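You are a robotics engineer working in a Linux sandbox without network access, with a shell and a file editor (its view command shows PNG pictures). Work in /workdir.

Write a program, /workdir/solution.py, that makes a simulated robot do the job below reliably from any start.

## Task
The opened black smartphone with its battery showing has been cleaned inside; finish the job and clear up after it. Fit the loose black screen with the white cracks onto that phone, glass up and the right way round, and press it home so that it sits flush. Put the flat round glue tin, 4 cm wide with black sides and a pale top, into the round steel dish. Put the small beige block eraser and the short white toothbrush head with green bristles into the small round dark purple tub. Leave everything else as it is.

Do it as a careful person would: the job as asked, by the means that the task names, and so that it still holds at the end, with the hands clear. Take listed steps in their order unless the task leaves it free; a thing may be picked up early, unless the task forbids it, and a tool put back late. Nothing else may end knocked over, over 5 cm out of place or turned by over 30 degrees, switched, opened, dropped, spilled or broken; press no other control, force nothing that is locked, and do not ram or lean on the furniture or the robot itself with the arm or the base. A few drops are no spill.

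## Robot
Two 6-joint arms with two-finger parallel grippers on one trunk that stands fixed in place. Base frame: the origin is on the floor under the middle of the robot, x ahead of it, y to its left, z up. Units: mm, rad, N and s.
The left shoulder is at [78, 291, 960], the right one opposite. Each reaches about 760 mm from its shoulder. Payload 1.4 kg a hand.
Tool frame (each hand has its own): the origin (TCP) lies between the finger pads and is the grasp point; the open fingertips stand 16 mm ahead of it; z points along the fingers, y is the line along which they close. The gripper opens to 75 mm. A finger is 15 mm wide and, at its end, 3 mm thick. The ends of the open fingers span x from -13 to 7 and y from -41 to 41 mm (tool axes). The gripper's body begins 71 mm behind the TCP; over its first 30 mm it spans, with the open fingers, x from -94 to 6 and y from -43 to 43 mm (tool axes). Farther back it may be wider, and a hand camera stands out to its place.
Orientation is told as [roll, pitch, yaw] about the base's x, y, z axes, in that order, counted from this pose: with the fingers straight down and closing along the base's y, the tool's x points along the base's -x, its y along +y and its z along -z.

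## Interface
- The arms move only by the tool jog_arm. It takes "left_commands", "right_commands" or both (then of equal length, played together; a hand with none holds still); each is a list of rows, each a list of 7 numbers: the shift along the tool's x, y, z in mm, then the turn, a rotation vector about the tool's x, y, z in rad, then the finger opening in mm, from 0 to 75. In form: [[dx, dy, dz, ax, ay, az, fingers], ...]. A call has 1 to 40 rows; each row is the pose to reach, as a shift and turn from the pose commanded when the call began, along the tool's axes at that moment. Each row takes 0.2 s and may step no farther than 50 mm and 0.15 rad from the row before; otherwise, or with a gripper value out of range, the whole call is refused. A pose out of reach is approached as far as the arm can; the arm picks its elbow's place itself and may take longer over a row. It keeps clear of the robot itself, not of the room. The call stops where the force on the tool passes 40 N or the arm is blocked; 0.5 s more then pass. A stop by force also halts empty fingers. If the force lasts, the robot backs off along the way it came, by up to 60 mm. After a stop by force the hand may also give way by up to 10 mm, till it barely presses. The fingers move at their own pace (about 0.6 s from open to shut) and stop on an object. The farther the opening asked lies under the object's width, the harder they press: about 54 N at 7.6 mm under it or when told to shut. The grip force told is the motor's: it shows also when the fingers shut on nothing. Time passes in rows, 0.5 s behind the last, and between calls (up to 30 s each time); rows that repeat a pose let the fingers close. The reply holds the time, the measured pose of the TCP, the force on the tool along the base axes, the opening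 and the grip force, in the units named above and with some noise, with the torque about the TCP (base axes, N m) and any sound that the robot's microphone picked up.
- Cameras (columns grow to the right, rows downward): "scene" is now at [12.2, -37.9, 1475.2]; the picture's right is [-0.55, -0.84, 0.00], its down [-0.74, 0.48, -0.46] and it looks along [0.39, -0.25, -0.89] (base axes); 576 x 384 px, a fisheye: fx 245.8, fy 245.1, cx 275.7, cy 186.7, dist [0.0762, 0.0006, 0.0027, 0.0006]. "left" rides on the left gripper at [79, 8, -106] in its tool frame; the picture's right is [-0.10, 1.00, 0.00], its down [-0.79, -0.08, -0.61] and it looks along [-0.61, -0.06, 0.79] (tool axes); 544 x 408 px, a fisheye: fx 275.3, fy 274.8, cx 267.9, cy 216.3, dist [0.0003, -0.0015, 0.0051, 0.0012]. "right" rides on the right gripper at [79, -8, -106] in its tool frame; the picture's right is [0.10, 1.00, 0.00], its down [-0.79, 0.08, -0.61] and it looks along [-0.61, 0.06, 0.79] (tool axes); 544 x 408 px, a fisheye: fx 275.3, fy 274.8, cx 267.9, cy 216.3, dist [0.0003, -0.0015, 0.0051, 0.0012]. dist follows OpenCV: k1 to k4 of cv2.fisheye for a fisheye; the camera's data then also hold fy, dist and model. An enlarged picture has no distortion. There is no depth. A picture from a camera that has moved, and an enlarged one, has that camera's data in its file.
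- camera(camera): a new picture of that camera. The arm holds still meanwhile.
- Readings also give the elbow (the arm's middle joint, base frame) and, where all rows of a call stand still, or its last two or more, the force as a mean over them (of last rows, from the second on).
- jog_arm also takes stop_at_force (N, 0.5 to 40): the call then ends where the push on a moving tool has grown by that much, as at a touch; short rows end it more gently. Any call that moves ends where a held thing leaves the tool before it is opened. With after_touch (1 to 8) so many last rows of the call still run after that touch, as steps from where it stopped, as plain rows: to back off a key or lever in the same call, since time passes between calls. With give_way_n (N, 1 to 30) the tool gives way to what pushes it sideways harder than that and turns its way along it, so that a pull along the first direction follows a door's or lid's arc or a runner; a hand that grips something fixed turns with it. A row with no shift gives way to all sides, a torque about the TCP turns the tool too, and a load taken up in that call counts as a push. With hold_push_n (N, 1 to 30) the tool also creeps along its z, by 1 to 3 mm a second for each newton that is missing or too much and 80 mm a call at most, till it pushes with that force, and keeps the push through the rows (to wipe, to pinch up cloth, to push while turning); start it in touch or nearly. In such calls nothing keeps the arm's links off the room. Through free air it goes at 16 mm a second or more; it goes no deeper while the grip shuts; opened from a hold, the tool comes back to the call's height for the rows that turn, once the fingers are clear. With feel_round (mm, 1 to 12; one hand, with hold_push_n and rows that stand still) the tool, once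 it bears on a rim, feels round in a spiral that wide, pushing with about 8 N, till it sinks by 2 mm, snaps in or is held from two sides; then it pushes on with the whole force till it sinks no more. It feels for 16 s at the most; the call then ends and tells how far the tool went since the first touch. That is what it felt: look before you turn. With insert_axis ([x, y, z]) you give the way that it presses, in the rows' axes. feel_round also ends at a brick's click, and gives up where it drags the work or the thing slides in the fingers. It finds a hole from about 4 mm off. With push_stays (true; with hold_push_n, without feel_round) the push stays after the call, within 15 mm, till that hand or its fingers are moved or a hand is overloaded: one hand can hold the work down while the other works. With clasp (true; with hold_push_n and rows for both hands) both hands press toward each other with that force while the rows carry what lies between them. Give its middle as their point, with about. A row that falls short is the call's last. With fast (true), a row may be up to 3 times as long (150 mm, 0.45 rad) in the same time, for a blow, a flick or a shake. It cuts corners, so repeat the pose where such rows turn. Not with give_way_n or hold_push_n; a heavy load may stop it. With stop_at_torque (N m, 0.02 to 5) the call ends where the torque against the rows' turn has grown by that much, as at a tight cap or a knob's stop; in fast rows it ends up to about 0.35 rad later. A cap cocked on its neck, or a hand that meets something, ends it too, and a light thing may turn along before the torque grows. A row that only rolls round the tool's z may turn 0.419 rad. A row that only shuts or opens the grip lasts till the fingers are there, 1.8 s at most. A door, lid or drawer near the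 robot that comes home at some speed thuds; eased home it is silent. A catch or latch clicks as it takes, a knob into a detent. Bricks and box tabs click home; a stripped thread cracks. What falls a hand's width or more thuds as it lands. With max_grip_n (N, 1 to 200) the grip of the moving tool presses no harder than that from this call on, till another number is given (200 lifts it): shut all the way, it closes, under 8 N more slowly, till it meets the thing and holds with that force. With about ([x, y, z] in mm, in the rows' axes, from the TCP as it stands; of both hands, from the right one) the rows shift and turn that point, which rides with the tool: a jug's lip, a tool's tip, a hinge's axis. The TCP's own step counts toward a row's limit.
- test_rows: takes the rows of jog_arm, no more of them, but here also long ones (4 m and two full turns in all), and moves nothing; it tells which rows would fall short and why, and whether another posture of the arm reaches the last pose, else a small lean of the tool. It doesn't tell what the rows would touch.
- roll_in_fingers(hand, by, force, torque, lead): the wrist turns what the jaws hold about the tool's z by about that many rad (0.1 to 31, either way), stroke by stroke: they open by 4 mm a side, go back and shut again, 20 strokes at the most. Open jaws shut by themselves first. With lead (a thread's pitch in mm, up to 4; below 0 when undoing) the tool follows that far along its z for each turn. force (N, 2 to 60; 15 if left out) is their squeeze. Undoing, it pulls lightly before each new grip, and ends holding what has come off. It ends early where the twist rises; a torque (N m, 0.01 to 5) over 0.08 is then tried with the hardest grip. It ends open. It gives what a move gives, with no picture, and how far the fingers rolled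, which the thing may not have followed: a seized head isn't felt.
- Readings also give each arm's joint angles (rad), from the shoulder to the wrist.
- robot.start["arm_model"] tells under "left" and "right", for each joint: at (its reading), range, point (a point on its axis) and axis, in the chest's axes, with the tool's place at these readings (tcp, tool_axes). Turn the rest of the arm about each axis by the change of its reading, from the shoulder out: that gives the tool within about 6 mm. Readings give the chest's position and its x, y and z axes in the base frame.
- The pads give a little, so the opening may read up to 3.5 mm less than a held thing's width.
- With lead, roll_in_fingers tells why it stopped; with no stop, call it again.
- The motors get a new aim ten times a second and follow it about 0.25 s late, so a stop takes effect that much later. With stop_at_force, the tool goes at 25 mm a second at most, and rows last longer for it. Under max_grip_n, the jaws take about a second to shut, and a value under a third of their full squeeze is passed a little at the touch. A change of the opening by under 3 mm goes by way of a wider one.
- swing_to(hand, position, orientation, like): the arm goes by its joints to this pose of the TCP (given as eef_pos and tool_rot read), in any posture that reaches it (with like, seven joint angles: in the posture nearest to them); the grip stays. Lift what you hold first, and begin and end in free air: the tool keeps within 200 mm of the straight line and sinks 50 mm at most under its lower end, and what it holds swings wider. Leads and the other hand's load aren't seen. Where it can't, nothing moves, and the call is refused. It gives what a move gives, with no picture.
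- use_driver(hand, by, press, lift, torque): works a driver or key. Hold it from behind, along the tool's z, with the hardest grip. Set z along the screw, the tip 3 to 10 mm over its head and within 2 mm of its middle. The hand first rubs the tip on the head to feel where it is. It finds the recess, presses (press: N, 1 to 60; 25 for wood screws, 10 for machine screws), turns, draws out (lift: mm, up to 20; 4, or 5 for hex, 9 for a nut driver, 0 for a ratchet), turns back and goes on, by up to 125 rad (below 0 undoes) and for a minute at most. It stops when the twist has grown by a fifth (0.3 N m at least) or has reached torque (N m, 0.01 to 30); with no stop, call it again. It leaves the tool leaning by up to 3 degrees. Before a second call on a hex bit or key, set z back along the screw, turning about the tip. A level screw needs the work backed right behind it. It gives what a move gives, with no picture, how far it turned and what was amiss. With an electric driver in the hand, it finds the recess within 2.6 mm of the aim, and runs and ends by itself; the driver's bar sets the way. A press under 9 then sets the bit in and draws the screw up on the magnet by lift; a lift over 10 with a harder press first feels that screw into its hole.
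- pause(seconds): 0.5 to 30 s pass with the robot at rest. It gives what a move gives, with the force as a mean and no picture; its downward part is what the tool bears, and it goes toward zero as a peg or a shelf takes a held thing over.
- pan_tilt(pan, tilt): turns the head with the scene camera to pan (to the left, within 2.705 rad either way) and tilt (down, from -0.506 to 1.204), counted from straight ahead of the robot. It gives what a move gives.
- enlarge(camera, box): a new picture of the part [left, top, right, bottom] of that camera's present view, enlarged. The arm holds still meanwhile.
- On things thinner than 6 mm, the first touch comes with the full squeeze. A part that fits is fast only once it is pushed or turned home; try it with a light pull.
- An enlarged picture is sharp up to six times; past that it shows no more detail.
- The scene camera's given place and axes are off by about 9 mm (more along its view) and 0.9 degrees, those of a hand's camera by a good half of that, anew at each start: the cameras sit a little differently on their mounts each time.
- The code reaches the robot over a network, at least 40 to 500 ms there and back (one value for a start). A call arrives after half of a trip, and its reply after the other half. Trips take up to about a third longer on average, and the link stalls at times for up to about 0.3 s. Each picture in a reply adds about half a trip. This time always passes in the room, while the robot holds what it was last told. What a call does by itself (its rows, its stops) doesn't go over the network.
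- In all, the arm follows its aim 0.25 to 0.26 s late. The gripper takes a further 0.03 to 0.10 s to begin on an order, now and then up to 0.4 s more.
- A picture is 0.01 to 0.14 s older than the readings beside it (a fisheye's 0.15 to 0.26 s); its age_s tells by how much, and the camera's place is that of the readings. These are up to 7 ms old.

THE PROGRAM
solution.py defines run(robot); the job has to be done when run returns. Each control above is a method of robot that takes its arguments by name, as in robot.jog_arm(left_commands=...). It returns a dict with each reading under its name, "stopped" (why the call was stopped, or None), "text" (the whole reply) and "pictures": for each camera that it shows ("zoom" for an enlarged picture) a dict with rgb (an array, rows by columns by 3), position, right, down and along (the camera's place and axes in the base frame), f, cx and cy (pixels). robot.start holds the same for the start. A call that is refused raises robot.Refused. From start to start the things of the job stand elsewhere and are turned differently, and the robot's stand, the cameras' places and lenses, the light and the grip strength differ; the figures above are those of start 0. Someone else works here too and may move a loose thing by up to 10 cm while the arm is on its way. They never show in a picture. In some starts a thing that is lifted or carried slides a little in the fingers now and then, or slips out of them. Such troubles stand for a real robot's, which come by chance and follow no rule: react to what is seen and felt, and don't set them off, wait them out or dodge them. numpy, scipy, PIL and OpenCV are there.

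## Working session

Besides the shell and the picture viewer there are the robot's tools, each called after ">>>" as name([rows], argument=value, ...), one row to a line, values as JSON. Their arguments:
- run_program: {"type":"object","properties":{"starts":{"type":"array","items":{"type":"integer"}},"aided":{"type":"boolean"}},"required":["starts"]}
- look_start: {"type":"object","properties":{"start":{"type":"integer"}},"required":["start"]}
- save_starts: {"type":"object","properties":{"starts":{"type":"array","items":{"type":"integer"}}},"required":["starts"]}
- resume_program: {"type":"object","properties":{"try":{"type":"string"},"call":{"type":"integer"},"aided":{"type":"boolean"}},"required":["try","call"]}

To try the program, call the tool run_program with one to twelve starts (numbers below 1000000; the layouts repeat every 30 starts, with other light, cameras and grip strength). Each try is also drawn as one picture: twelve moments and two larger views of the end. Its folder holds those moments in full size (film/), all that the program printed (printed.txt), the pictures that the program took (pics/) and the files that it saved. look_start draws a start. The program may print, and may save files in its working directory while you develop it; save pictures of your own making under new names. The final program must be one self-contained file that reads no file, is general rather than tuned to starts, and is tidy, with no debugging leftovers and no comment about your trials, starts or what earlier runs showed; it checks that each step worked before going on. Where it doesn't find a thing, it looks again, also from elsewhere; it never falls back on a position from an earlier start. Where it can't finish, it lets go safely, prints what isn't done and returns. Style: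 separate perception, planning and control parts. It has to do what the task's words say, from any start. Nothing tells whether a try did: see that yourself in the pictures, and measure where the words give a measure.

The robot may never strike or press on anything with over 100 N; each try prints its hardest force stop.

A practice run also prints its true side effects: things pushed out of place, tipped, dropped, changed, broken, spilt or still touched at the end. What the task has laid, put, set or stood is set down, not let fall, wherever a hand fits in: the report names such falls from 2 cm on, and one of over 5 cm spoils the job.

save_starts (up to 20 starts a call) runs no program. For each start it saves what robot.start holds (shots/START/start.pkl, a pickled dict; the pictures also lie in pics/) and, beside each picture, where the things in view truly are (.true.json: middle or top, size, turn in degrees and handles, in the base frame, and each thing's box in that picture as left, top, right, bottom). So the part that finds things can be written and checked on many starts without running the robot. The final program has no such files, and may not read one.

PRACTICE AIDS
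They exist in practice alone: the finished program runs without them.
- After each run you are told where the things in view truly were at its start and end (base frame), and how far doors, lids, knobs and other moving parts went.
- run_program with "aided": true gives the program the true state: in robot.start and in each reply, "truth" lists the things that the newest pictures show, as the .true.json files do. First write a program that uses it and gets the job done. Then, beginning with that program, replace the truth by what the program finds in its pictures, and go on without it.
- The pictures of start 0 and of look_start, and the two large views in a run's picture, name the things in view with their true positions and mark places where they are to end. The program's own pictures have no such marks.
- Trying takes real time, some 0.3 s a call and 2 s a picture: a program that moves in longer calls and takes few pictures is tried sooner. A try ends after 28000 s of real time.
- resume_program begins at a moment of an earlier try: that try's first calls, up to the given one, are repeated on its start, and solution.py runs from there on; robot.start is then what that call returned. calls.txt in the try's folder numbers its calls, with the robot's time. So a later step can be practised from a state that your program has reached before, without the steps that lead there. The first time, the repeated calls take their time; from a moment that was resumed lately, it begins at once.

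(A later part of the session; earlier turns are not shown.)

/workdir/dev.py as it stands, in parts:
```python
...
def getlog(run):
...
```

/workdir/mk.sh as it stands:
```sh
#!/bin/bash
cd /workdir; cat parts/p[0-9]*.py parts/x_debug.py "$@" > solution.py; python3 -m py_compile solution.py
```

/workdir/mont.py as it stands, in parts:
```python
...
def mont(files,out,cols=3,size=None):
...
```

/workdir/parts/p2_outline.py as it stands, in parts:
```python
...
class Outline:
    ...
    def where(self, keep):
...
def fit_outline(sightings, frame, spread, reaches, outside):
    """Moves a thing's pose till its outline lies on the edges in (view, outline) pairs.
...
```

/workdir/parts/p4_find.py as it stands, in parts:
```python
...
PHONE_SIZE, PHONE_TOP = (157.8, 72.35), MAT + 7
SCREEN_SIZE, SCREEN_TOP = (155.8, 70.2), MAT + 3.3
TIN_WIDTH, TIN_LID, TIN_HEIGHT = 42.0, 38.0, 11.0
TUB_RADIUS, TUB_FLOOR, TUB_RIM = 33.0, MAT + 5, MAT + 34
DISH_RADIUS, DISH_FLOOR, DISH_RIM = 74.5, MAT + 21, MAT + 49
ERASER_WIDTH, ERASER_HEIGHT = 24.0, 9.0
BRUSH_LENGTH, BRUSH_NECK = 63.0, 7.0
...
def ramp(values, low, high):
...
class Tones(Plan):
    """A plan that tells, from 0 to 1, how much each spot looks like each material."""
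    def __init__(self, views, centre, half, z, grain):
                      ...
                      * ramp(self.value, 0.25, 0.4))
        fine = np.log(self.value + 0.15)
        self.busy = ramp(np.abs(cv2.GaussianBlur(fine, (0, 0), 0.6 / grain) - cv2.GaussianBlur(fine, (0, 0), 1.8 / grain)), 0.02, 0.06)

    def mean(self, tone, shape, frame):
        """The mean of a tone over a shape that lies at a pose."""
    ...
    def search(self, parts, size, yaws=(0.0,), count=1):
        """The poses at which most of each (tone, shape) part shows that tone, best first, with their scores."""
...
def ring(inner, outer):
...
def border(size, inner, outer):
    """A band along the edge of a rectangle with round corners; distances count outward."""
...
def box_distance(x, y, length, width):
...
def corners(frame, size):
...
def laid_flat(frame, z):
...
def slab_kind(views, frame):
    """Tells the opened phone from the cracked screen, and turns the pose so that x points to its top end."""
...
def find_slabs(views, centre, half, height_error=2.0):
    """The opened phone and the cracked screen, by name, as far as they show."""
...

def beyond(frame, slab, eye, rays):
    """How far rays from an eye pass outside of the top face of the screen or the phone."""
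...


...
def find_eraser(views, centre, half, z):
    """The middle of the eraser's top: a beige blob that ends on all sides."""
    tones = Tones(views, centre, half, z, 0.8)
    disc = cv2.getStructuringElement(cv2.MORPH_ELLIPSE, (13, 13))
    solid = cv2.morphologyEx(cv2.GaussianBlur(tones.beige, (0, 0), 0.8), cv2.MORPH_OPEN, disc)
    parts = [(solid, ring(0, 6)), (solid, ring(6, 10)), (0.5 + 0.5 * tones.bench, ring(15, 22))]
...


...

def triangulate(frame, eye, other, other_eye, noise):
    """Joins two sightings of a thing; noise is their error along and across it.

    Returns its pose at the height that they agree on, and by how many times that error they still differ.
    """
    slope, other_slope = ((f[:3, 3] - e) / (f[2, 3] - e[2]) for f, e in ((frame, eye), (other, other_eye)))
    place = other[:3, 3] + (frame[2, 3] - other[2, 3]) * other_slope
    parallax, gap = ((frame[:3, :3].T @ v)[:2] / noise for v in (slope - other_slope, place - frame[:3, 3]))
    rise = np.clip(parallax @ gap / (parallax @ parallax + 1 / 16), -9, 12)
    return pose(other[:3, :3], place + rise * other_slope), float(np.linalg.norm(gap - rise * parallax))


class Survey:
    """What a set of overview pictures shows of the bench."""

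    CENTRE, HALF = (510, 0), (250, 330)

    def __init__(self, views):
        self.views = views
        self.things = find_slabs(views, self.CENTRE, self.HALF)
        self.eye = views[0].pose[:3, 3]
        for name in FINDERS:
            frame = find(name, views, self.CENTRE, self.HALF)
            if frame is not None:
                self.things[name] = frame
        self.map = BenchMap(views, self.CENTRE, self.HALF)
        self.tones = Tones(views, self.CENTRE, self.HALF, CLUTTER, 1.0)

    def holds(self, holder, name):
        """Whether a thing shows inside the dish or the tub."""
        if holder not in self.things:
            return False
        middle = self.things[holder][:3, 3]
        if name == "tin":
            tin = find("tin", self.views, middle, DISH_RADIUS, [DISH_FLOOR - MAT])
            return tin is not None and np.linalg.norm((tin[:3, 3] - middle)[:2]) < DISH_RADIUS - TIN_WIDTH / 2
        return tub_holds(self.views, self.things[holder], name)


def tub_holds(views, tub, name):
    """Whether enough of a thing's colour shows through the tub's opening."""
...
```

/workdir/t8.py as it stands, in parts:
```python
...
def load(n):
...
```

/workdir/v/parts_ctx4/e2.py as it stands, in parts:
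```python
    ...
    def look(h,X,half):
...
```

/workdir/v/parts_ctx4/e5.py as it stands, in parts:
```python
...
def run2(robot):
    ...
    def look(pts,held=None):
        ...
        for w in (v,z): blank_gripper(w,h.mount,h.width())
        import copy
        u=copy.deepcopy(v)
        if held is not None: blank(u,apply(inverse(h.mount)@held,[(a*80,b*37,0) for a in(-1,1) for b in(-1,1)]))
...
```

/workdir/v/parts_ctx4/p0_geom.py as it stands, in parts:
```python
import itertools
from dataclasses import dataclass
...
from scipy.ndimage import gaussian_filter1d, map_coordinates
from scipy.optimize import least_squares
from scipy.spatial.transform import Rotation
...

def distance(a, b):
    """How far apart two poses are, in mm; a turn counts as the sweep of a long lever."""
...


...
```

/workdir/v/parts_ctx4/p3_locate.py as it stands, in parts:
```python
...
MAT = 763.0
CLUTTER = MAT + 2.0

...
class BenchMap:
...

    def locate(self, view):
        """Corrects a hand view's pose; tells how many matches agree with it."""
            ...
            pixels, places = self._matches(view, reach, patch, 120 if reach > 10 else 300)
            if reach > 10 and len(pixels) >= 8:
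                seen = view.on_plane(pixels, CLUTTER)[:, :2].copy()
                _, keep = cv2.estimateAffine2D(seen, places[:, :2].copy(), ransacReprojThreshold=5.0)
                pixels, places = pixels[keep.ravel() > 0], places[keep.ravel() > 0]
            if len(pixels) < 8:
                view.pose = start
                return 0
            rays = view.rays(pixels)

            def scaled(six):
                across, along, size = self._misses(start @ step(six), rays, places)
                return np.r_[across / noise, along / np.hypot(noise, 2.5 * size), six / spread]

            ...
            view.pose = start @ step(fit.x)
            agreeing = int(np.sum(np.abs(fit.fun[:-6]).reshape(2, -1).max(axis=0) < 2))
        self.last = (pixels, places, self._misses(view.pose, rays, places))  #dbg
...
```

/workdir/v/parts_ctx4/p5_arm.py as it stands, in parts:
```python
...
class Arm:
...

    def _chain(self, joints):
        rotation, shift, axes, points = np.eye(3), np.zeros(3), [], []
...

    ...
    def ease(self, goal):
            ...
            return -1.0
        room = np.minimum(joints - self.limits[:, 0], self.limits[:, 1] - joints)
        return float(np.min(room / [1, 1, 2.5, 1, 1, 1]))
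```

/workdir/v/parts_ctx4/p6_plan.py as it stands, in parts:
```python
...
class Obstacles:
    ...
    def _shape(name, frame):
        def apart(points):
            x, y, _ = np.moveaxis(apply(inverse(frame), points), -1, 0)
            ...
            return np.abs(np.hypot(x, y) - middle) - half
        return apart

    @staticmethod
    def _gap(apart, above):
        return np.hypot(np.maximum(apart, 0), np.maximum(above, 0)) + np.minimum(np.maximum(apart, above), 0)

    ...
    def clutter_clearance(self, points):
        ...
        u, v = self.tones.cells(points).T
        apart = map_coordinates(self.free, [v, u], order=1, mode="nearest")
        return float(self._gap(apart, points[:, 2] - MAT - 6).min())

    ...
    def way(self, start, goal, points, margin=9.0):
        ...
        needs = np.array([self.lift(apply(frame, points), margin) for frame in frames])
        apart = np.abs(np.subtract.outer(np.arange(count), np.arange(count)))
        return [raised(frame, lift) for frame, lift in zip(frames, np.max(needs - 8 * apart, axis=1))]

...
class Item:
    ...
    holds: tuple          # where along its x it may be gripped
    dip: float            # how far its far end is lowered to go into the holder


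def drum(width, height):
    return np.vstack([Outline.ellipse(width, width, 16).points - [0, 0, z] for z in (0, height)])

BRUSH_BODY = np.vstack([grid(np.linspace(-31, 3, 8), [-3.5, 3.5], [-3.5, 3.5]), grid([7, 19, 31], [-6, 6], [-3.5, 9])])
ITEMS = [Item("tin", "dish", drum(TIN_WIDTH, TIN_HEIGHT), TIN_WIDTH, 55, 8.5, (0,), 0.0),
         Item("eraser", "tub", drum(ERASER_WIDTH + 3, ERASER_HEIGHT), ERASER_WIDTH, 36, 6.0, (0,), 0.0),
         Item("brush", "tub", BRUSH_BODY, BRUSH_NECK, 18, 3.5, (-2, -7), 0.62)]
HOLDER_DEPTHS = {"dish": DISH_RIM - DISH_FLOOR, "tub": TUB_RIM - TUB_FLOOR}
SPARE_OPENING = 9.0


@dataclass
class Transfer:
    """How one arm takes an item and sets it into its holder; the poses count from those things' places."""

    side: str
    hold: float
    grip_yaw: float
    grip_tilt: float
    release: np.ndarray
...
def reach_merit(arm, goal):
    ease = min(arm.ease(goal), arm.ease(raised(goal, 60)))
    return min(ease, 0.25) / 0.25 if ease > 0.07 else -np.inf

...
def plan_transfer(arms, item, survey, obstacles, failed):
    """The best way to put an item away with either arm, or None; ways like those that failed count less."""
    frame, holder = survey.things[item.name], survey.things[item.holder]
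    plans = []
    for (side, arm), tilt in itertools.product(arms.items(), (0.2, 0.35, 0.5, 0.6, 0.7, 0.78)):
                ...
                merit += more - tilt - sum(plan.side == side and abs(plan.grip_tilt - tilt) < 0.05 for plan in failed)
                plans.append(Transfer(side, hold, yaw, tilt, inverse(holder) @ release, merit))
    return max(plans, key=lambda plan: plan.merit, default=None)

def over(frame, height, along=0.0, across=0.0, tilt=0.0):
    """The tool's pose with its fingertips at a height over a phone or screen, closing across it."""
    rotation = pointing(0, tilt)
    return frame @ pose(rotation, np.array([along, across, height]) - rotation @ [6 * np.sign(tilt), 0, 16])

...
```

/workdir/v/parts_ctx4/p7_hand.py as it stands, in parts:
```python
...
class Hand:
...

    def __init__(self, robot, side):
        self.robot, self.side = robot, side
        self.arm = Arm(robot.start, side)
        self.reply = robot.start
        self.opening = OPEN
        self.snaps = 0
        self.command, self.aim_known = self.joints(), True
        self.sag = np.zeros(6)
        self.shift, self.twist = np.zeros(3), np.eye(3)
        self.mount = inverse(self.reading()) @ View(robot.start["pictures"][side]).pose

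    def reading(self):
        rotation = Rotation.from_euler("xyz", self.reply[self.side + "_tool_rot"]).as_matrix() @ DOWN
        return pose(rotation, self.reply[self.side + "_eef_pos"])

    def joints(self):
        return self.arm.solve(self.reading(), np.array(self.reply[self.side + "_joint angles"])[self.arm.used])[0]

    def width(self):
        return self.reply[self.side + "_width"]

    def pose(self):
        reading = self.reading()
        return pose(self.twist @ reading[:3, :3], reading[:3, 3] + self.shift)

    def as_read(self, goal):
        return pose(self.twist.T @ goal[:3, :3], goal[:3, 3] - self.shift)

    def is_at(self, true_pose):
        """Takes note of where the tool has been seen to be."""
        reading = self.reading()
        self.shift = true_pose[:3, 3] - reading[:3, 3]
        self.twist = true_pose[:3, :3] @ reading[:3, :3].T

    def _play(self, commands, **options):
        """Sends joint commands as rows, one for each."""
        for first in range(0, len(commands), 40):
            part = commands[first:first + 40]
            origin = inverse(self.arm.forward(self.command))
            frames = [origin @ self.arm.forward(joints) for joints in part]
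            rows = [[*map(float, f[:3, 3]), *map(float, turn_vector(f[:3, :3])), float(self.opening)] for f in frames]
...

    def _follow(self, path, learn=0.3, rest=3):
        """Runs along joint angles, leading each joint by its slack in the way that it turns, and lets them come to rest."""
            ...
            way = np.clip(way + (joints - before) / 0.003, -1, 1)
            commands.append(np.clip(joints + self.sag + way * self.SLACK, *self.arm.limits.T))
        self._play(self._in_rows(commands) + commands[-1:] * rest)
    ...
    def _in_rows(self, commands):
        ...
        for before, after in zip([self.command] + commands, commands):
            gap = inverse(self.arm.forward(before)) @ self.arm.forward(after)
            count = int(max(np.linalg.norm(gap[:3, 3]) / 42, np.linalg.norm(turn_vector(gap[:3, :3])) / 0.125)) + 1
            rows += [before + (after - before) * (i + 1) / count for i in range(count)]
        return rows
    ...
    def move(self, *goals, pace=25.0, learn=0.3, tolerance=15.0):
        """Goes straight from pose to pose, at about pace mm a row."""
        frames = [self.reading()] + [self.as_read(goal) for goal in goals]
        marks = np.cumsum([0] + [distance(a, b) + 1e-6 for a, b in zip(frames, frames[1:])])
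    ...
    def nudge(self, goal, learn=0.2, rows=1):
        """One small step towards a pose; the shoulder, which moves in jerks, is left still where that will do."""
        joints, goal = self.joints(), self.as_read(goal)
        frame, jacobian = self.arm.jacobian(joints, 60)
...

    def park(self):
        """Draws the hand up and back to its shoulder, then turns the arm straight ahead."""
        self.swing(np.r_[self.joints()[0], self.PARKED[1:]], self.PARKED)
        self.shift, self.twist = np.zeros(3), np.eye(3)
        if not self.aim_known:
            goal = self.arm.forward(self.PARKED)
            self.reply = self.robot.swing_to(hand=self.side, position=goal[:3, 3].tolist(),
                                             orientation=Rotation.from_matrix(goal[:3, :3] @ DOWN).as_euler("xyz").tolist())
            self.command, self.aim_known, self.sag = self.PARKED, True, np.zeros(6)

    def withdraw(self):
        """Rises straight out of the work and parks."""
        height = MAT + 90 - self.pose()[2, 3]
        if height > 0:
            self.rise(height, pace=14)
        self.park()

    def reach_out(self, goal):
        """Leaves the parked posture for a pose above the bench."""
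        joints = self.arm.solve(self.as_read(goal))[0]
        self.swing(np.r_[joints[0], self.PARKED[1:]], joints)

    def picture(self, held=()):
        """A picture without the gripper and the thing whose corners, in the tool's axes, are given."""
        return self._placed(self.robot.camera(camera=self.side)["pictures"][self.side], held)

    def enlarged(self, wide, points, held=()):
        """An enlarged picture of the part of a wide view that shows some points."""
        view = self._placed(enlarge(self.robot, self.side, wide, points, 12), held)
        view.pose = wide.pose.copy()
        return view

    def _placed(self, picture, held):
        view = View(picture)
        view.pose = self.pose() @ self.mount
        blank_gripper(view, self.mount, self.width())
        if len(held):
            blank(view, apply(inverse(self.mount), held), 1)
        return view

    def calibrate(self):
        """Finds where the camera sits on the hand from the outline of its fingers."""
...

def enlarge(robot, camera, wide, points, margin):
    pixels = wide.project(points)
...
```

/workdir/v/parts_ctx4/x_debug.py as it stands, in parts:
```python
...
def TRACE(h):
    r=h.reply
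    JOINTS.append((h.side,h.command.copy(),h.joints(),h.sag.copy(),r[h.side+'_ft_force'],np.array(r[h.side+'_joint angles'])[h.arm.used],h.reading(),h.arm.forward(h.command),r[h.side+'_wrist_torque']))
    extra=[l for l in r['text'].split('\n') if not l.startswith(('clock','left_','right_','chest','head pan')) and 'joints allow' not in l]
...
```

View /workdir/v/m.png

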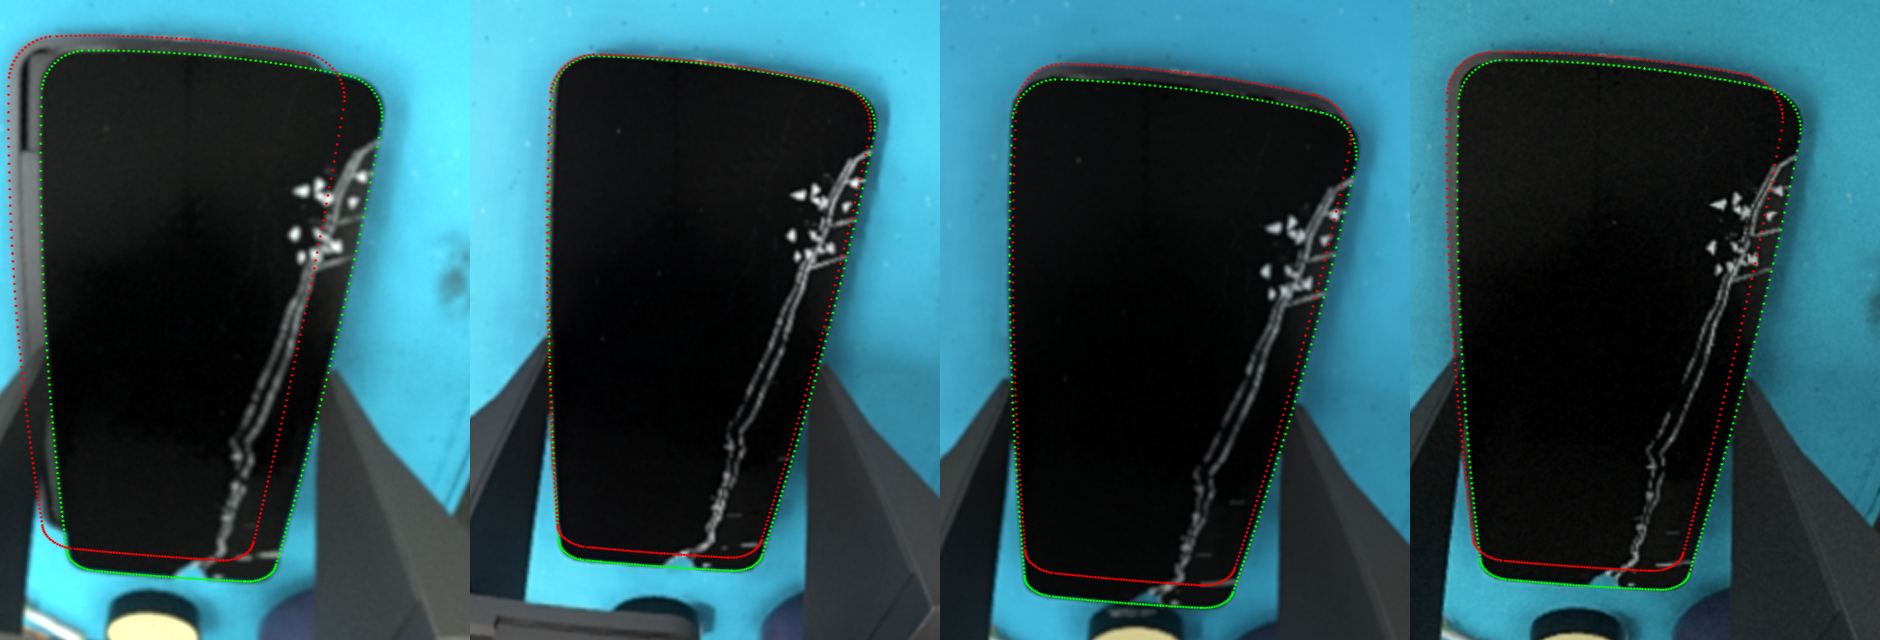

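```bash
cd /workdir; cat > a.py <<'E'
from dev import *
ims=[]
for run in sorted(glob.glob('runs/023_*')):
    L,J=getlog(run[5:])
    ks=[k for k in L if k[0]=='sight' and k[1]=='eraser'][:2]
    for k in ks:
        v=k[2];P=Plan([v],k[4][:3,3],40,776,0.4)
        im=np.clip(P.rgb,0,255).astype(np.uint8)[...,::-1].copy()
        cv2.putText(im,run[14:]+(' ok' if k[5] is not None else ' NO'),(3,14),0,.5,(0,0,255),1);ims.append(im)
mont(ims,'v/m.png',8)
st=pickle.load(open('shots/0/start.pkl','rb'));A=Arm(st,'right');print(A.limits,A.points)
E
python3 a.py
```

```text
[[-2.583  3.019]
 [-1.536  2.059]
 [ 0.035  3.054]
 [-1.536  1.536]
 [ 0.035  3.107]
 [-2.059  2.059]] [[  60.1 -300.2  919. ]
 [  77.5 -310.   959.9]
 [  95.1 -320.  1223.1]
 [ 314.5 -444.5 1225.4]
 [ 349.  -464.1 1151.4]
 [ 314.7 -444.8 1116.1]]
```

View /workdir/v/m.png

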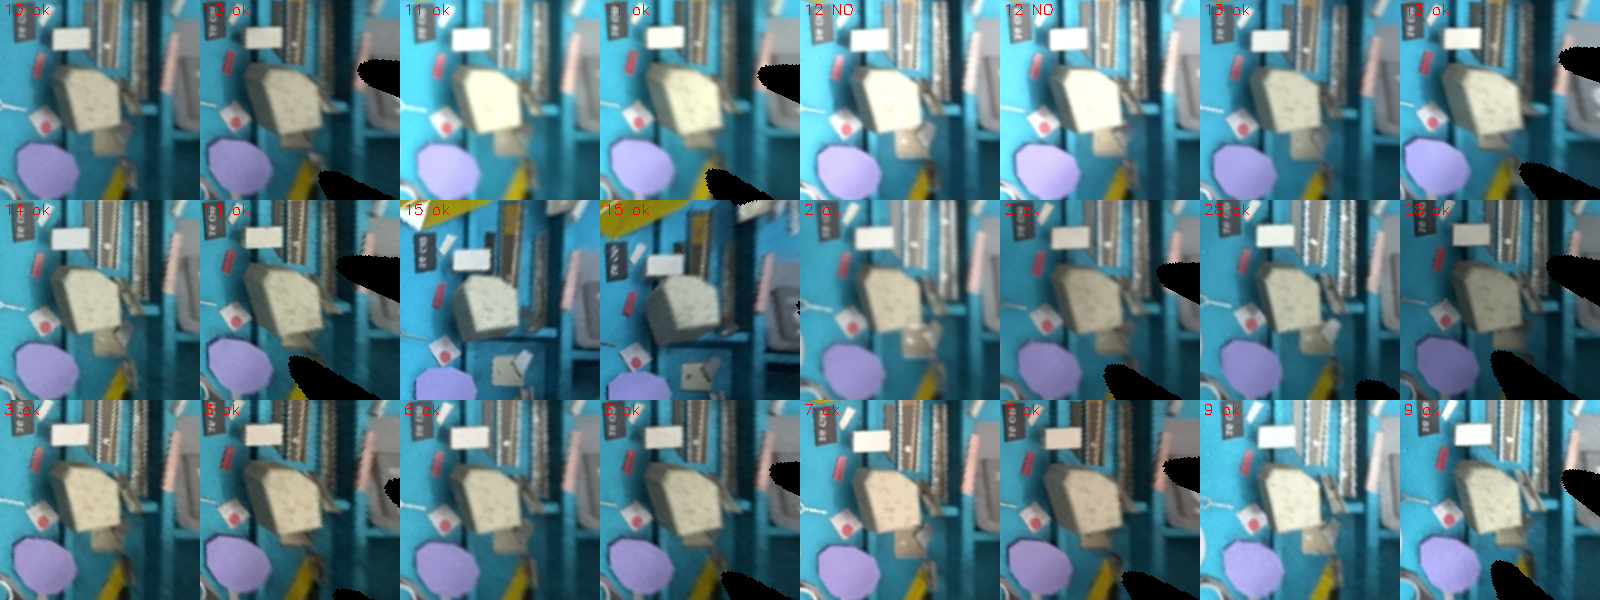

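```bash
cd /workdir; python3 - <<'E'
def sub(p,*pairs):
    s=open(p).read()
    for a,b in pairs:
        if isinstance(a,tuple):
            i=s.index(a[0]);j=s.index(a[1],i) if a[1] else len(s);s=s[:i]+b+s[j:]
        else:
            assert s.count(a)==1,(p,a,s.count(a));s=s.replace(a,b)
    open(p,'w').write(s)
import inspect;open('ed.py','w').write('''def sub(p,*pairs):
    s=open(p).read()
    for a,b in pairs:
        if isinstance(a,tuple):
            i=s.index(a[0]);j=s.index(a[1],i) if a[1] else len(s);s=s[:i]+b+s[j:]
        else:
            assert s.count(a)==1,(p,a,s.count(a));s=s.replace(a,b)
    open(p,'w').write(s)
''')
sub('parts/p0_geom.py',('import itertools','import copy\nimport itertools'),('import least_squares','import least_squares, linprog'),
('def distance(','''def slid(frame, eye, z):
    """A pose moved along the line of sight from an eye to the height z."""
    return pose(frame[:3, :3], eye + (frame[:3, 3] - eye) * (z - eye[2]) / (frame[2, 3] - eye[2]))


def apart(a, b):
    """How far apart two poses are in the plan."""
    return float(np.linalg.norm(a[:2, 3] - b[:2, 3]))


def distance('''))
sub('parts/p3_locate.py',('CLUTTER = MAT + 2.0','CLUTTER = MAT + 4.0'),
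(('    def locate(','            if reach > 10 and'),'''    def locate(self, view, rough):
        """The true pose of a hand's view, or None where too few matches agree; rough allows for large errors."""
        view, start = copy.copy(view), view.pose
        spread = np.array([20, 20, 10, 0.06, 0.06, 0.06] if rough else [4, 4, 3, 0.015, 0.015, 0.015])
        for reach, patch, noise in ((70 if rough else 18, 16, 2.0), (9, 10, 0.7), (6, 7, 0.3)):
            pixels, places = self._matches(view, reach, patch, 120 if reach > 10 else 300)
'''),
('''                pixels, places = pixels[keep.ravel() > 0], places[keep.ravel() > 0]
            if len(pixels) < 8:
                view.pose = start
                return 0
''','''                pixels, places = pixels[keep.ravel() > 0], places[keep.ravel() > 0]
            if len(pixels) < 8:
                return None
'''),
(('            agreeing = int(',None),'''        agreeing = np.sum(np.abs(fit.fun[:-6]).reshape(2, -1).max(axis=0) < 2)
        SAY('locate', agreeing, six(inverse(start) @ view.pose))  #dbg
        return view.pose if agreeing >= 60 else None
'''))
sub('parts/p3_locate.py',('def scaled(six):','def scaled(change):'),('start @ step(six), rays','start @ step(change), rays'),('size), six / spread]','size), change / spread]'))
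sub('parts/p5_arm.py',
('    def _chain(','''    def adjusted(self, offsets, frame):
        """The arm with joints that read off by offsets, in a shifted frame; its elbow never stretches out."""
        arm = copy.copy(self)
        arm.at, arm.tool = self.at - offsets, frame @ self.tool
        arm.points, arm.axes = apply(frame, self.points), self.axes @ frame[:3, :3].T
        arm.limits = self.limits.copy()
        arm.limits[2, 0] = 0.42
        return arm

    def _chain('''),
('''        room = np.minimum(joints - self.limits[:, 0], self.limits[:, 1] - joints)
        return float(np.min(room / [1, 1, 2.5, 1, 1, 1]))
''','''        return float(np.min([joints - self.limits[:, 0], self.limits[:, 1] - joints]))


class Calibration:
    """Learns from sightings of the tool how an arm's readings and the map are off."""

    MIDDLE = pose(None, (500, 0, MAT))
    SPREAD = np.array([0.012, 0.012, 0.006, 0.06, 0.04, 0.05, 18, 12, 8, 0.008, 0.015, 0.008])
    NOISE = np.array([1.3, 1.3, 1.0, 0.005, 0.005, 0.005])

    def __init__(self, nominal):
        self.nominal, self.fixes, self.errors = nominal, [], np.zeros(12)
        self.arm = self._arm(self.errors)

    def _arm(self, errors):
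        return self.nominal.adjusted(errors[:6], self.MIDDLE @ step(errors[6:]) @ inverse(self.MIDDLE))

    def _misses(self, errors):
        arm, misses = self._arm(errors), [errors / self.SPREAD]
        for joints, tool in self.fixes:
            frame = arm.forward(joints)
            misses.append(np.r_[tool[:3, 3] - frame[:3, 3], turn_vector(tool[:3, :3] @ frame[:3, :3].T)] / self.NOISE)
        return np.concatenate(misses)

    def add(self, joints, tool):
        self.fixes.append((joints, tool))
        self.errors = least_squares(self._misses, self.errors, x_scale=self.SPREAD, loss="soft_l1", f_scale=2.5).x
        self.arm = self._arm(self.errors)
'''))
sub('parts/p6_plan.py',
('''        def apart(points):''','''        def outside(points):'''),('        return apart\n','        return outside\n'),
('''    def _gap(apart, above):
        return np.hypot(np.maximum(apart, 0), np.maximum(above, 0)) + np.minimum(np.maximum(apart, above), 0)''',
'''    def _gap(beside, above):
        return np.hypot(np.maximum(beside, 0), np.maximum(above, 0)) + np.minimum(np.maximum(beside, above), 0)'''),
('apart = map_coordinates(','beside = map_coordinates('),('self._gap(apart, points[:, 2] - MAT - 6)','self._gap(beside, points[:, 2] - MAT - 6)'),
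('apart = np.abs(np.subtract','steps = np.abs(np.subtract'),('8 * apart','8 * steps'),
('ERASER_WIDTH, 36, 6.0,','ERASER_WIDTH, 33, 4.5,'),
('''    ease = min(arm.ease(goal), arm.ease(raised(goal, 60)))
    return min(ease, 0.25) / 0.25 if ease > 0.07 else -np.inf''','''    ease = min(arm.ease(goal), arm.ease(raised(goal, 60)) + 0.05)
    return min(ease, 0.25) / 0.25 if ease > 0.07 else -np.inf'''),
(('def over(',None),open('parts/p6_plan.py').read().split('\n\n\ndef over(')[1].join(['def over(',''])+'''

def resting(screen, phone):
    """The pose in which the screen lies at its place in the plan: on the mat, on the phone, or leaning on it."""
    flat = laid_flat(screen, 0)
    points = grid(np.linspace(-75, 75, 51), np.linspace(-33, 33, 34), [0])
    floor = np.where(box_distance(*apply(inverse(phone) @ flat, points).T[:2], *PHONE_SIZE) < 0, PHONE_TOP + 2, SCREEN_TOP)
    ahead, aside, height = linprog([0, 0, 1], -(points + [0, 0, 1]), -floor, bounds=(None, None)).x
    return flat @ pose(turn([aside, -ahead, 0]), (0, 0, height))


def lookouts(arm):
    """Poses high over the bench from which a hand's camera sees much of it."""
    side = np.sign(arm.points[0, 1])
    places = [pose(None, (x, side * y, MAT + 170)) for x, y in ((460, 120), (410, 10), (480, 230))]
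    return [pose(pointing(0.6 * outward(arm, place)), place[:3, 3]) for place in places]
'''))
sub('parts/p4_find.py',
('''        fine = np.log''','''        self.glare = ramp(self.rgb[..., 1], 220, 240) * (1 - self.bench)
        fine = np.log'''),
('''    """The middle of the eraser's top: a beige blob that ends on all sides."""
    tones = Tones(views, centre, half, z, 0.8)
''','''    """The middle of the eraser's top: a beige blob that ends on all sides; near a known place it may be washed out."""
    tones = Tones(views, centre, half, z, 0.8)
    beige = np.maximum(tones.beige, tones.glare) if np.max(half) < 50 else tones.beige
'''),('cv2.GaussianBlur(tones.beige, (0, 0), 0.8)','cv2.GaussianBlur(beige, (0, 0), 0.8)'),
('''def beyond(''','''def find_screen_on(views, phone):
    """The screen's rough pose where it covers some of the phone, or None."""
    tones = Tones(views, phone[:3, 3], 190, PHONE_TOP + 1, 1.5)
    under = border(PHONE_SIZE, -np.inf, 2)(*np.moveaxis(apply(inverse(phone), tones.points), 2, 0)[:2])
    parts = [(1 - tones.bench, border(SCREEN_SIZE, -4, 0)), (1 - tones.bench, border(SCREEN_SIZE, -40, -4)),
             (np.maximum(tones.bench, 0.9 * under).astype(np.float32), border(SCREEN_SIZE, 1, 5))]
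    for frame, score in tones.search(parts, 92, np.radians(np.arange(0, 180, 3)), 4):
        kind, frame = slab_kind(views, frame)
        if kind == "screen" and score > 0.35:
            return frame
    return None


def find_glass(view, frame):
    """Shifts and turns a rough pose of the screen onto the black glass in a hand's view."""
    local = copy.copy(view)
    local.pose = inverse(frame) @ view.pose
    tones = Tones([local], (0, 0), (105, 65), 0, 0.7)
    black = ramp(tones.value, 0.33, 0.18)
    parts = [(black, border(SCREEN_SIZE, -3, -0.5)), (black, border(SCREEN_SIZE, -40, -3)), (1 - black, border(SCREEN_SIZE, 0.5, 2.5))]
    return frame @ tones.search(parts, 84, np.radians(np.arange(-9, 10, 1.5)))[0][0]


def beyond('''),
(('def triangulate(',None),'''def triangulate(frame, eye, other, other_eye, noise):
    """Joins two sightings of a thing; noise is their error along and across it.

    Returns its pose at the height that they agree on, and by how many times that error they still differ.
    """
    slope, other_slope = ((f[:3, 3] - e) / (f[2, 3] - e[2]) for f, e in ((frame, eye), (other, other_eye)))
    shift = slid(other, other_eye, frame[2, 3])[:3, 3] - frame[:3, 3]
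    parallax, gap = ((frame[:3, :3].T @ v)[:2] / noise for v in (slope - other_slope, shift))
    rise = np.clip(parallax @ gap / (parallax @ parallax + 1 / 16), -3, 12)
    return slid(other, other_eye, frame[2, 3] + rise), float(np.linalg.norm(gap - rise * parallax))


def holder_shows(view, name, frame):
    """Whether the dish or the tub still hides the mat where it is taken to stand."""
    radius = DISH_RADIUS if name == "dish" else TUB_RADIUS
    tones = Tones([view], frame[:3, 3], radius, frame[2, 3], 1.0)
    SAY('shows', name, round(tones.mean(tones.bench, ring(0, radius - 6), frame), 2))  #dbg
    return tones.mean(tones.bench, ring(0, radius - 6), frame) < 0.25


def shows_inside(views, name, holder):
    """Whether a thing shows inside the dish or the tub whose rim is at the pose holder."""
    if name == "tin":
        tin = find("tin", views, holder[:3, 3], DISH_RADIUS, [DISH_FLOOR - MAT])
        return tin is not None and apart(tin, holder) < DISH_RADIUS - TIN_WIDTH / 2
    tones = Tones(views, holder[:3, 3], TUB_RADIUS + 4, holder[2, 3], 0.6)
    tone, least = (tones.beige, 0.03) if name == "eraser" else (tones.green * ramp(tones.value, 0.15, 0.3), 0.01)
    share = tones.mean(cv2.morphologyEx(tone, cv2.MORPH_OPEN, np.ones((3, 3))), ring(0, TUB_RADIUS - 2), holder)
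    SAY('holds', name, round(share, 3))  #dbg
    return share > least


class Survey:
    """What the head's overview pictures, and any later looks from elsewhere, show of the bench."""

    CENTRE, HALF = (510, 0), (250, 330)

    def __init__(self, views):
        self.looks, self.things, self.eyes = [], {}, {}
        self.add(views)
        self.map = BenchMap(views, self.CENTRE, self.HALF)
        self.tones = Tones(views, self.CENTRE, self.HALF, CLUTTER, 1.0)

    def add(self, views):
        """Seeks the things that have not been found yet in views from one place."""
        self.looks.append(views)
        eye, slabs = views[0].pose[:3, 3], find_slabs(views, self.CENTRE, self.HALF)
        levels = {"phone": PHONE_TOP, "screen": SCREEN_TOP if "phone" in slabs else PHONE_TOP + 2}
        found = {name: slid(frame, eye, levels[name]) for name, frame in slabs.items()}
        found.update({name: find(name, views, self.CENTRE, self.HALF) for name in FINDERS if name not in self.things})
        for name, frame in found.items():
            if frame is not None and name not in self.things:
                self.things[name], self.eyes[name] = frame, eye

    def lies_outside(self, name, holder):
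        """Whether a thing has been found on the bench, clear of its holder."""
        if not {name, holder} <= set(self.things):
            return False
        rim = self.things[holder]
        return apart(slid(self.things[name], self.eyes[name], rim[2, 3]), rim) > (DISH_RADIUS if holder == "dish" else TUB_RADIUS)

    def lies_inside(self, name, holder):
        if holder not in self.things:
            return False
        return any(shows_inside(views, name, self.things[holder]) for views in self.looks)
'''))
sub('parts/p7_hand.py',
(('    def __init__(self, robot, side):','    def _follow('),'''    def __init__(self, robot, side):
        self.robot, self.side = robot, side
        self.nominal = Arm(robot.start, side)
        self.calibration = Calibration(self.nominal)
        self.reply = robot.start
        self.opening = OPEN
        self.snaps = 0
        self.command, self.aim_known = self.joints(), True
        self.sag = np.zeros(6)
        self.shift, self.twist = np.zeros(3), np.eye(3)
        self.mount = inverse(self.reading()) @ View(robot.start["pictures"][side]).pose

    @property
    def arm(self):
        return self.calibration.arm

    def reading(self):
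        rotation = Rotation.from_euler("xyz", self.reply[self.side + "_tool_rot"]).as_matrix() @ DOWN
        return pose(rotation, self.reply[self.side + "_eef_pos"])

    def joints(self):
        return self.nominal.solve(self.reading(), np.array(self.reply[self.side + "_joint angles"])[self.nominal.used])[0]

    def width(self):
        return self.reply[self.side + "_width"]

    def pose(self):
        """Where the tool is: the calibrated arm's pose, plus what the last sighting nearby added to that."""
        modelled = self.arm.forward(self.joints())
        return pose(self.twist @ modelled[:3, :3], modelled[:3, 3] + self.shift)

    def as_modelled(self, goal):
        return pose(self.twist.T @ goal[:3, :3], goal[:3, 3] - self.shift)

    def is_at(self, tool):
        """Takes note of where the tool has been seen to be."""
        self.calibration.add(self.joints(), tool)
        modelled = self.arm.forward(self.joints())
        self.shift, self.twist = tool[:3, 3] - modelled[:3, 3], tool[:3, :3] @ modelled[:3, :3].T

    def leave_place(self):
        """Drops the part of the correction that holds only near the last sighting."""
        self.shift, self.twist = np.zeros(3), np.eye(3)

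    def _call(self, control, **arguments):
        try:
            reply = control(**arguments)
        except self.robot.Refused as refusal:
            raise Halted(f"the robot refused: {refusal}") from refusal
        self.snaps += any("heard" in line and "snap" in line for line in reply["text"].splitlines())
        return reply

    def _play(self, commands, **options):
        """Sends joint commands as rows, one for each."""
        for first in range(0, len(commands), 40):
            part = commands[first:first + 40]
            origin = inverse(self.nominal.forward(self.command))
            frames = [origin @ self.nominal.forward(joints) for joints in part]
            rows = [[*map(float, f[:3, 3]), *map(float, turn_vector(f[:3, :3])), float(self.opening)] for f in frames]
            self.reply = self._call(self.robot.jog_arm, **{self.side + "_commands": rows}, **options)
            self.command = part[-1]
            TRACE(self)  #dbg
            if self.reply["stopped"]:
                self.command, self.aim_known = self.joints() + self.sag, False
                raise Halted(str(self.reply["stopped"]))

'''),
('way * self.SLACK, *self.arm.limits.T)','way * self.SLACK, *self.nominal.limits.T)'),
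('''            gap = inverse(self.arm.forward(before)) @ self.arm.forward(after)
            count = int(max(np.linalg.norm(gap[:3, 3]) / 42, np.linalg.norm(turn_vector(gap[:3, :3])) / 0.125)) + 1
''','''            gap = inverse(self.nominal.forward(before)) @ self.nominal.forward(after)
            count = 1 + int(max(np.linalg.norm(gap[:3, 3]) / 42, np.linalg.norm(turn_vector(gap[:3, :3])) / 0.125,
                                np.abs(after - before).max() / 0.1))
'''),
('frames = [self.reading()] + [self.as_read(goal) for goal in goals]','frames = [self.as_modelled(goal) for goal in (self.pose(), *goals)]'),
('joints, goal = self.joints(), self.as_read(goal)','joints, goal = self.joints(), self.as_modelled(goal)'),
(('    def park(self):','    def enlarged('),'''    def park(self):
        """Draws the hand up and back to its shoulder, then turns the arm straight ahead."""
        self.swing(np.r_[self.joints()[0], self.PARKED[1:]], self.PARKED)
        self.leave_place()
        if not self.aim_known:
            goal = self.nominal.forward(self.PARKED)
            self.reply = self._call(self.robot.swing_to, hand=self.side, position=goal[:3, 3].tolist(),
                                    orientation=Rotation.from_matrix(goal[:3, :3] @ DOWN).as_euler("xyz").tolist())
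            self.command, self.aim_known, self.sag = self.PARKED, True, np.zeros(6)

    def withdraw(self):
        """Rises straight out of the work and parks; where the way is blocked, it rises higher first."""
        for clear in (85, 130, 180):
            try:
                height = MAT + clear - self.pose()[2, 3]
                if height > 0:
                    self.rise(height, pace=12)
                return self.park()
            except Halted as reason:
                print("The way back is blocked:", reason)

    def reach_out(self, goal):
        """Leaves the parked posture for a pose above the bench."""
        joints = self.arm.solve(goal)[0]
        self.swing(np.r_[joints[0], self.PARKED[1:]], joints)

    def picture(self, held=()):
        """A picture without the gripper and the thing whose points, in the tool's axes, are given."""
        return self._placed(self._call(self.robot.camera, camera=self.side)["pictures"][self.side], held)

    def located_picture(self, bench_map):
        """A picture from which the hand also learns where it truly is."""
        view = self.picture()
        camera = bench_map.locate(view, rough=not self.calibration.fixes)
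        if camera is not None:
            self.is_at(camera @ inverse(self.mount))
            view.pose = camera
            SAY('  cal', self.side, np.degrees(self.calibration.errors[:6]), self.calibration.errors[6:9], 'left', self.shift)  #dbg
        return view

'''),
(('    def enlarged(','    def _placed('),'''    def enlarged(self, wide, points):
        """An enlarged picture of the part of a wide view that shows some points."""
        reply = self._call(self.robot.enlarge, camera=self.side, box=box_round(wide, points, 12))
        view = self._placed(reply["pictures"]["zoom"], ())
        view.pose = wide.pose
        return view

'''),
(('def enlarge(robot',None),'''def box_round(wide, points, margin):
    """The square part of a view that shows some points."""
    pixels = wide.project(points)
    height, width = wide.usable.shape
    half = min(np.ptp(pixels, axis=0).max() / 2 + margin, height / 2)
    u, v = np.clip((pixels.min(axis=0) + pixels.max(axis=0)) / 2, half, [width - half, height - half])
    return [int(u - half), int(v - half), int(u + half), int(v + half)]
'''))
E
cat > parts/p8_job.py <<'E'


# ======================================================================
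# Control: the job
# ======================================================================

class Head:
    """Takes sharp overview pictures of the bench; its camera's pose sets the map's frame."""

    SPOTS = [(x, y, MAT) for x in (400, 620) for y in (-200, 0, 200)]

    def __init__(self, robot):
        self.robot = robot
        robot.pan_tilt(pan=0.0, tilt=1.0)
        self.wide = View(robot.camera(camera="scene")["pictures"]["scene"])
        self.boxes = [box_round(self.wide, [spot], 50) for spot in self.SPOTS]
        self.levelled = False

    def survey(self):
        views = [View(self.robot.enlarge(camera="scene", box=box)["pictures"]["zoom"]) for box in self.boxes]
        for view in views:
            view.pose = self.wide.pose
        if not self.levelled:
            self.level(views)
        KEEP('tiles', views)  #dbg
        survey = Survey(views)
        SURVEY(survey)  #dbg
        return survey

    def level(self, views):
        """Sets the camera's height and lean right by the phone, whose size is known and which lies flat."""
        phone = find_slabs(views, Survey.CENTRE, Survey.HALF, 12).get("phone")
        if phone is not None:
            self.wide.pose = laid_flat(phone, PHONE_TOP) @ inverse(phone) @ self.wide.pose
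        for view in views:
            view.pose = self.wide.pose
        self.levelled = True


class Stowing:
    """One try at putting a small thing into its holder."""

    def __init__(self, hand, item, plan, survey, obstacles):
        self.hand, self.item, self.plan, self.survey, self.obstacles = hand, item, plan, survey, obstacles
        self.held, self.taken_at = None, None

    def run(self):
        self.take()
        try:
            self.put()
        except Halted:
            if self.holding():
                self.put_back()
            raise

    def holding(self):
        return -4.5 < self.hand.width() - self.item.width < 8

    def grip(self, frame, height=0.0):
        return raised(grip_pose(self.item, frame, self.plan.hold, self.plan.grip_yaw, self.plan.grip_tilt), height)

    def see_from_above(self):
        """The thing's pose, from a hand's picture and the survey's together."""
        item, mapped = self.item, self.survey.things[self.item.name]
        view = self.hand.located_picture(self.survey.map)
        seen = find(item.name, [view], mapped[:3, 3], item.span, item.rises)
        KEEP('sight', item.name, view, self.hand.pose(), mapped, seen, (), self.hand.mount)  #dbg
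        if seen is None:
            raise Halted(f"the {item.name} is not where it was")
        frame, mismatch = triangulate(mapped, self.survey.eyes[item.name], seen, view.pose[:3, 3], item.noise)
        SAY('sight', item.name, 'd', frame[:3, 3] - mapped[:3, 3], 'mis', round(mismatch, 1))  #dbg
        if mismatch > 8:
            raise Halted(f"the {item.name} has moved")
        return frame

    def see_closely(self, frame):
        """The thing's pose once more, from just over it."""
        item, view = self.item, self.hand.picture()
        seen = find(item.name, [view], frame[:3, 3], item.span, frame[2, 3] - FINDERS[item.name][1] + np.array(item.rises))
        KEEP('close', item.name, view, self.hand.pose(), frame, seen)  #dbg
        if seen is None:
            SAY('close: not seen')  #dbg
            return frame
        seen = slid(seen, view.pose[:3, 3], frame[2, 3])
        SAY('close', seen[:3, 3] - frame[:3, 3])  #dbg
        if apart(seen, frame) > 10:
            raise Halted(f"the {item.name} has moved")
        return seen

    def see_holder(self):
        name = self.item.holder
        mapped, view = self.survey.things[name], self.hand.picture(self.held)
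        seen = find(name, [view], mapped[:3, 3], 65) if name == "tub" else None
        KEEP('holder', name, view, self.hand.pose(), mapped, seen)  #dbg
        SAY('holder', name, None if seen is None else seen[:3, 3] - mapped[:3, 3])  #dbg
        if seen is not None and apart(seen, mapped) < 10:
            return between(mapped, seen, 0.5)
        if not holder_shows(view, name, mapped):
            raise Halted(f"the {name} has moved")
        return mapped

    def take(self):
        hand, item = self.hand, self.item
        hand.opening = item.opening
        hover = look_height(self.plan.grip_tilt)
        hand.reach_out(self.grip(self.survey.things[item.name], hover + 44))
        frame = self.see_from_above()
        hand.move(self.grip(frame, hover), pace=12)
        frame = self.see_closely(frame)
        hand.settle(self.grip(frame, item.depth + 5), 1.5, pace=8)
        hand.move(self.grip(frame, -self.plan.deeper), pace=5, learn=0)
        hand.settle(self.grip(frame, -self.plan.deeper), 1.2, tries=4)
        KEEP('grasp', item.name, hand.picture(), hand.pose(), frame)  #dbg
        SAY('at grip', hand.miss(self.grip(frame))[:3], 'toe', apply(hand.pose(), TOE), TR(hand, item.name))  #dbg
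        hand.fingers(0, force=20, rows=6)
        SAY('width', hand.width(), TR(hand, item.name))  #dbg
        if not self.holding():
            hand.fingers(item.opening)
            raise Halted(f"the fingers missed the {item.name}")
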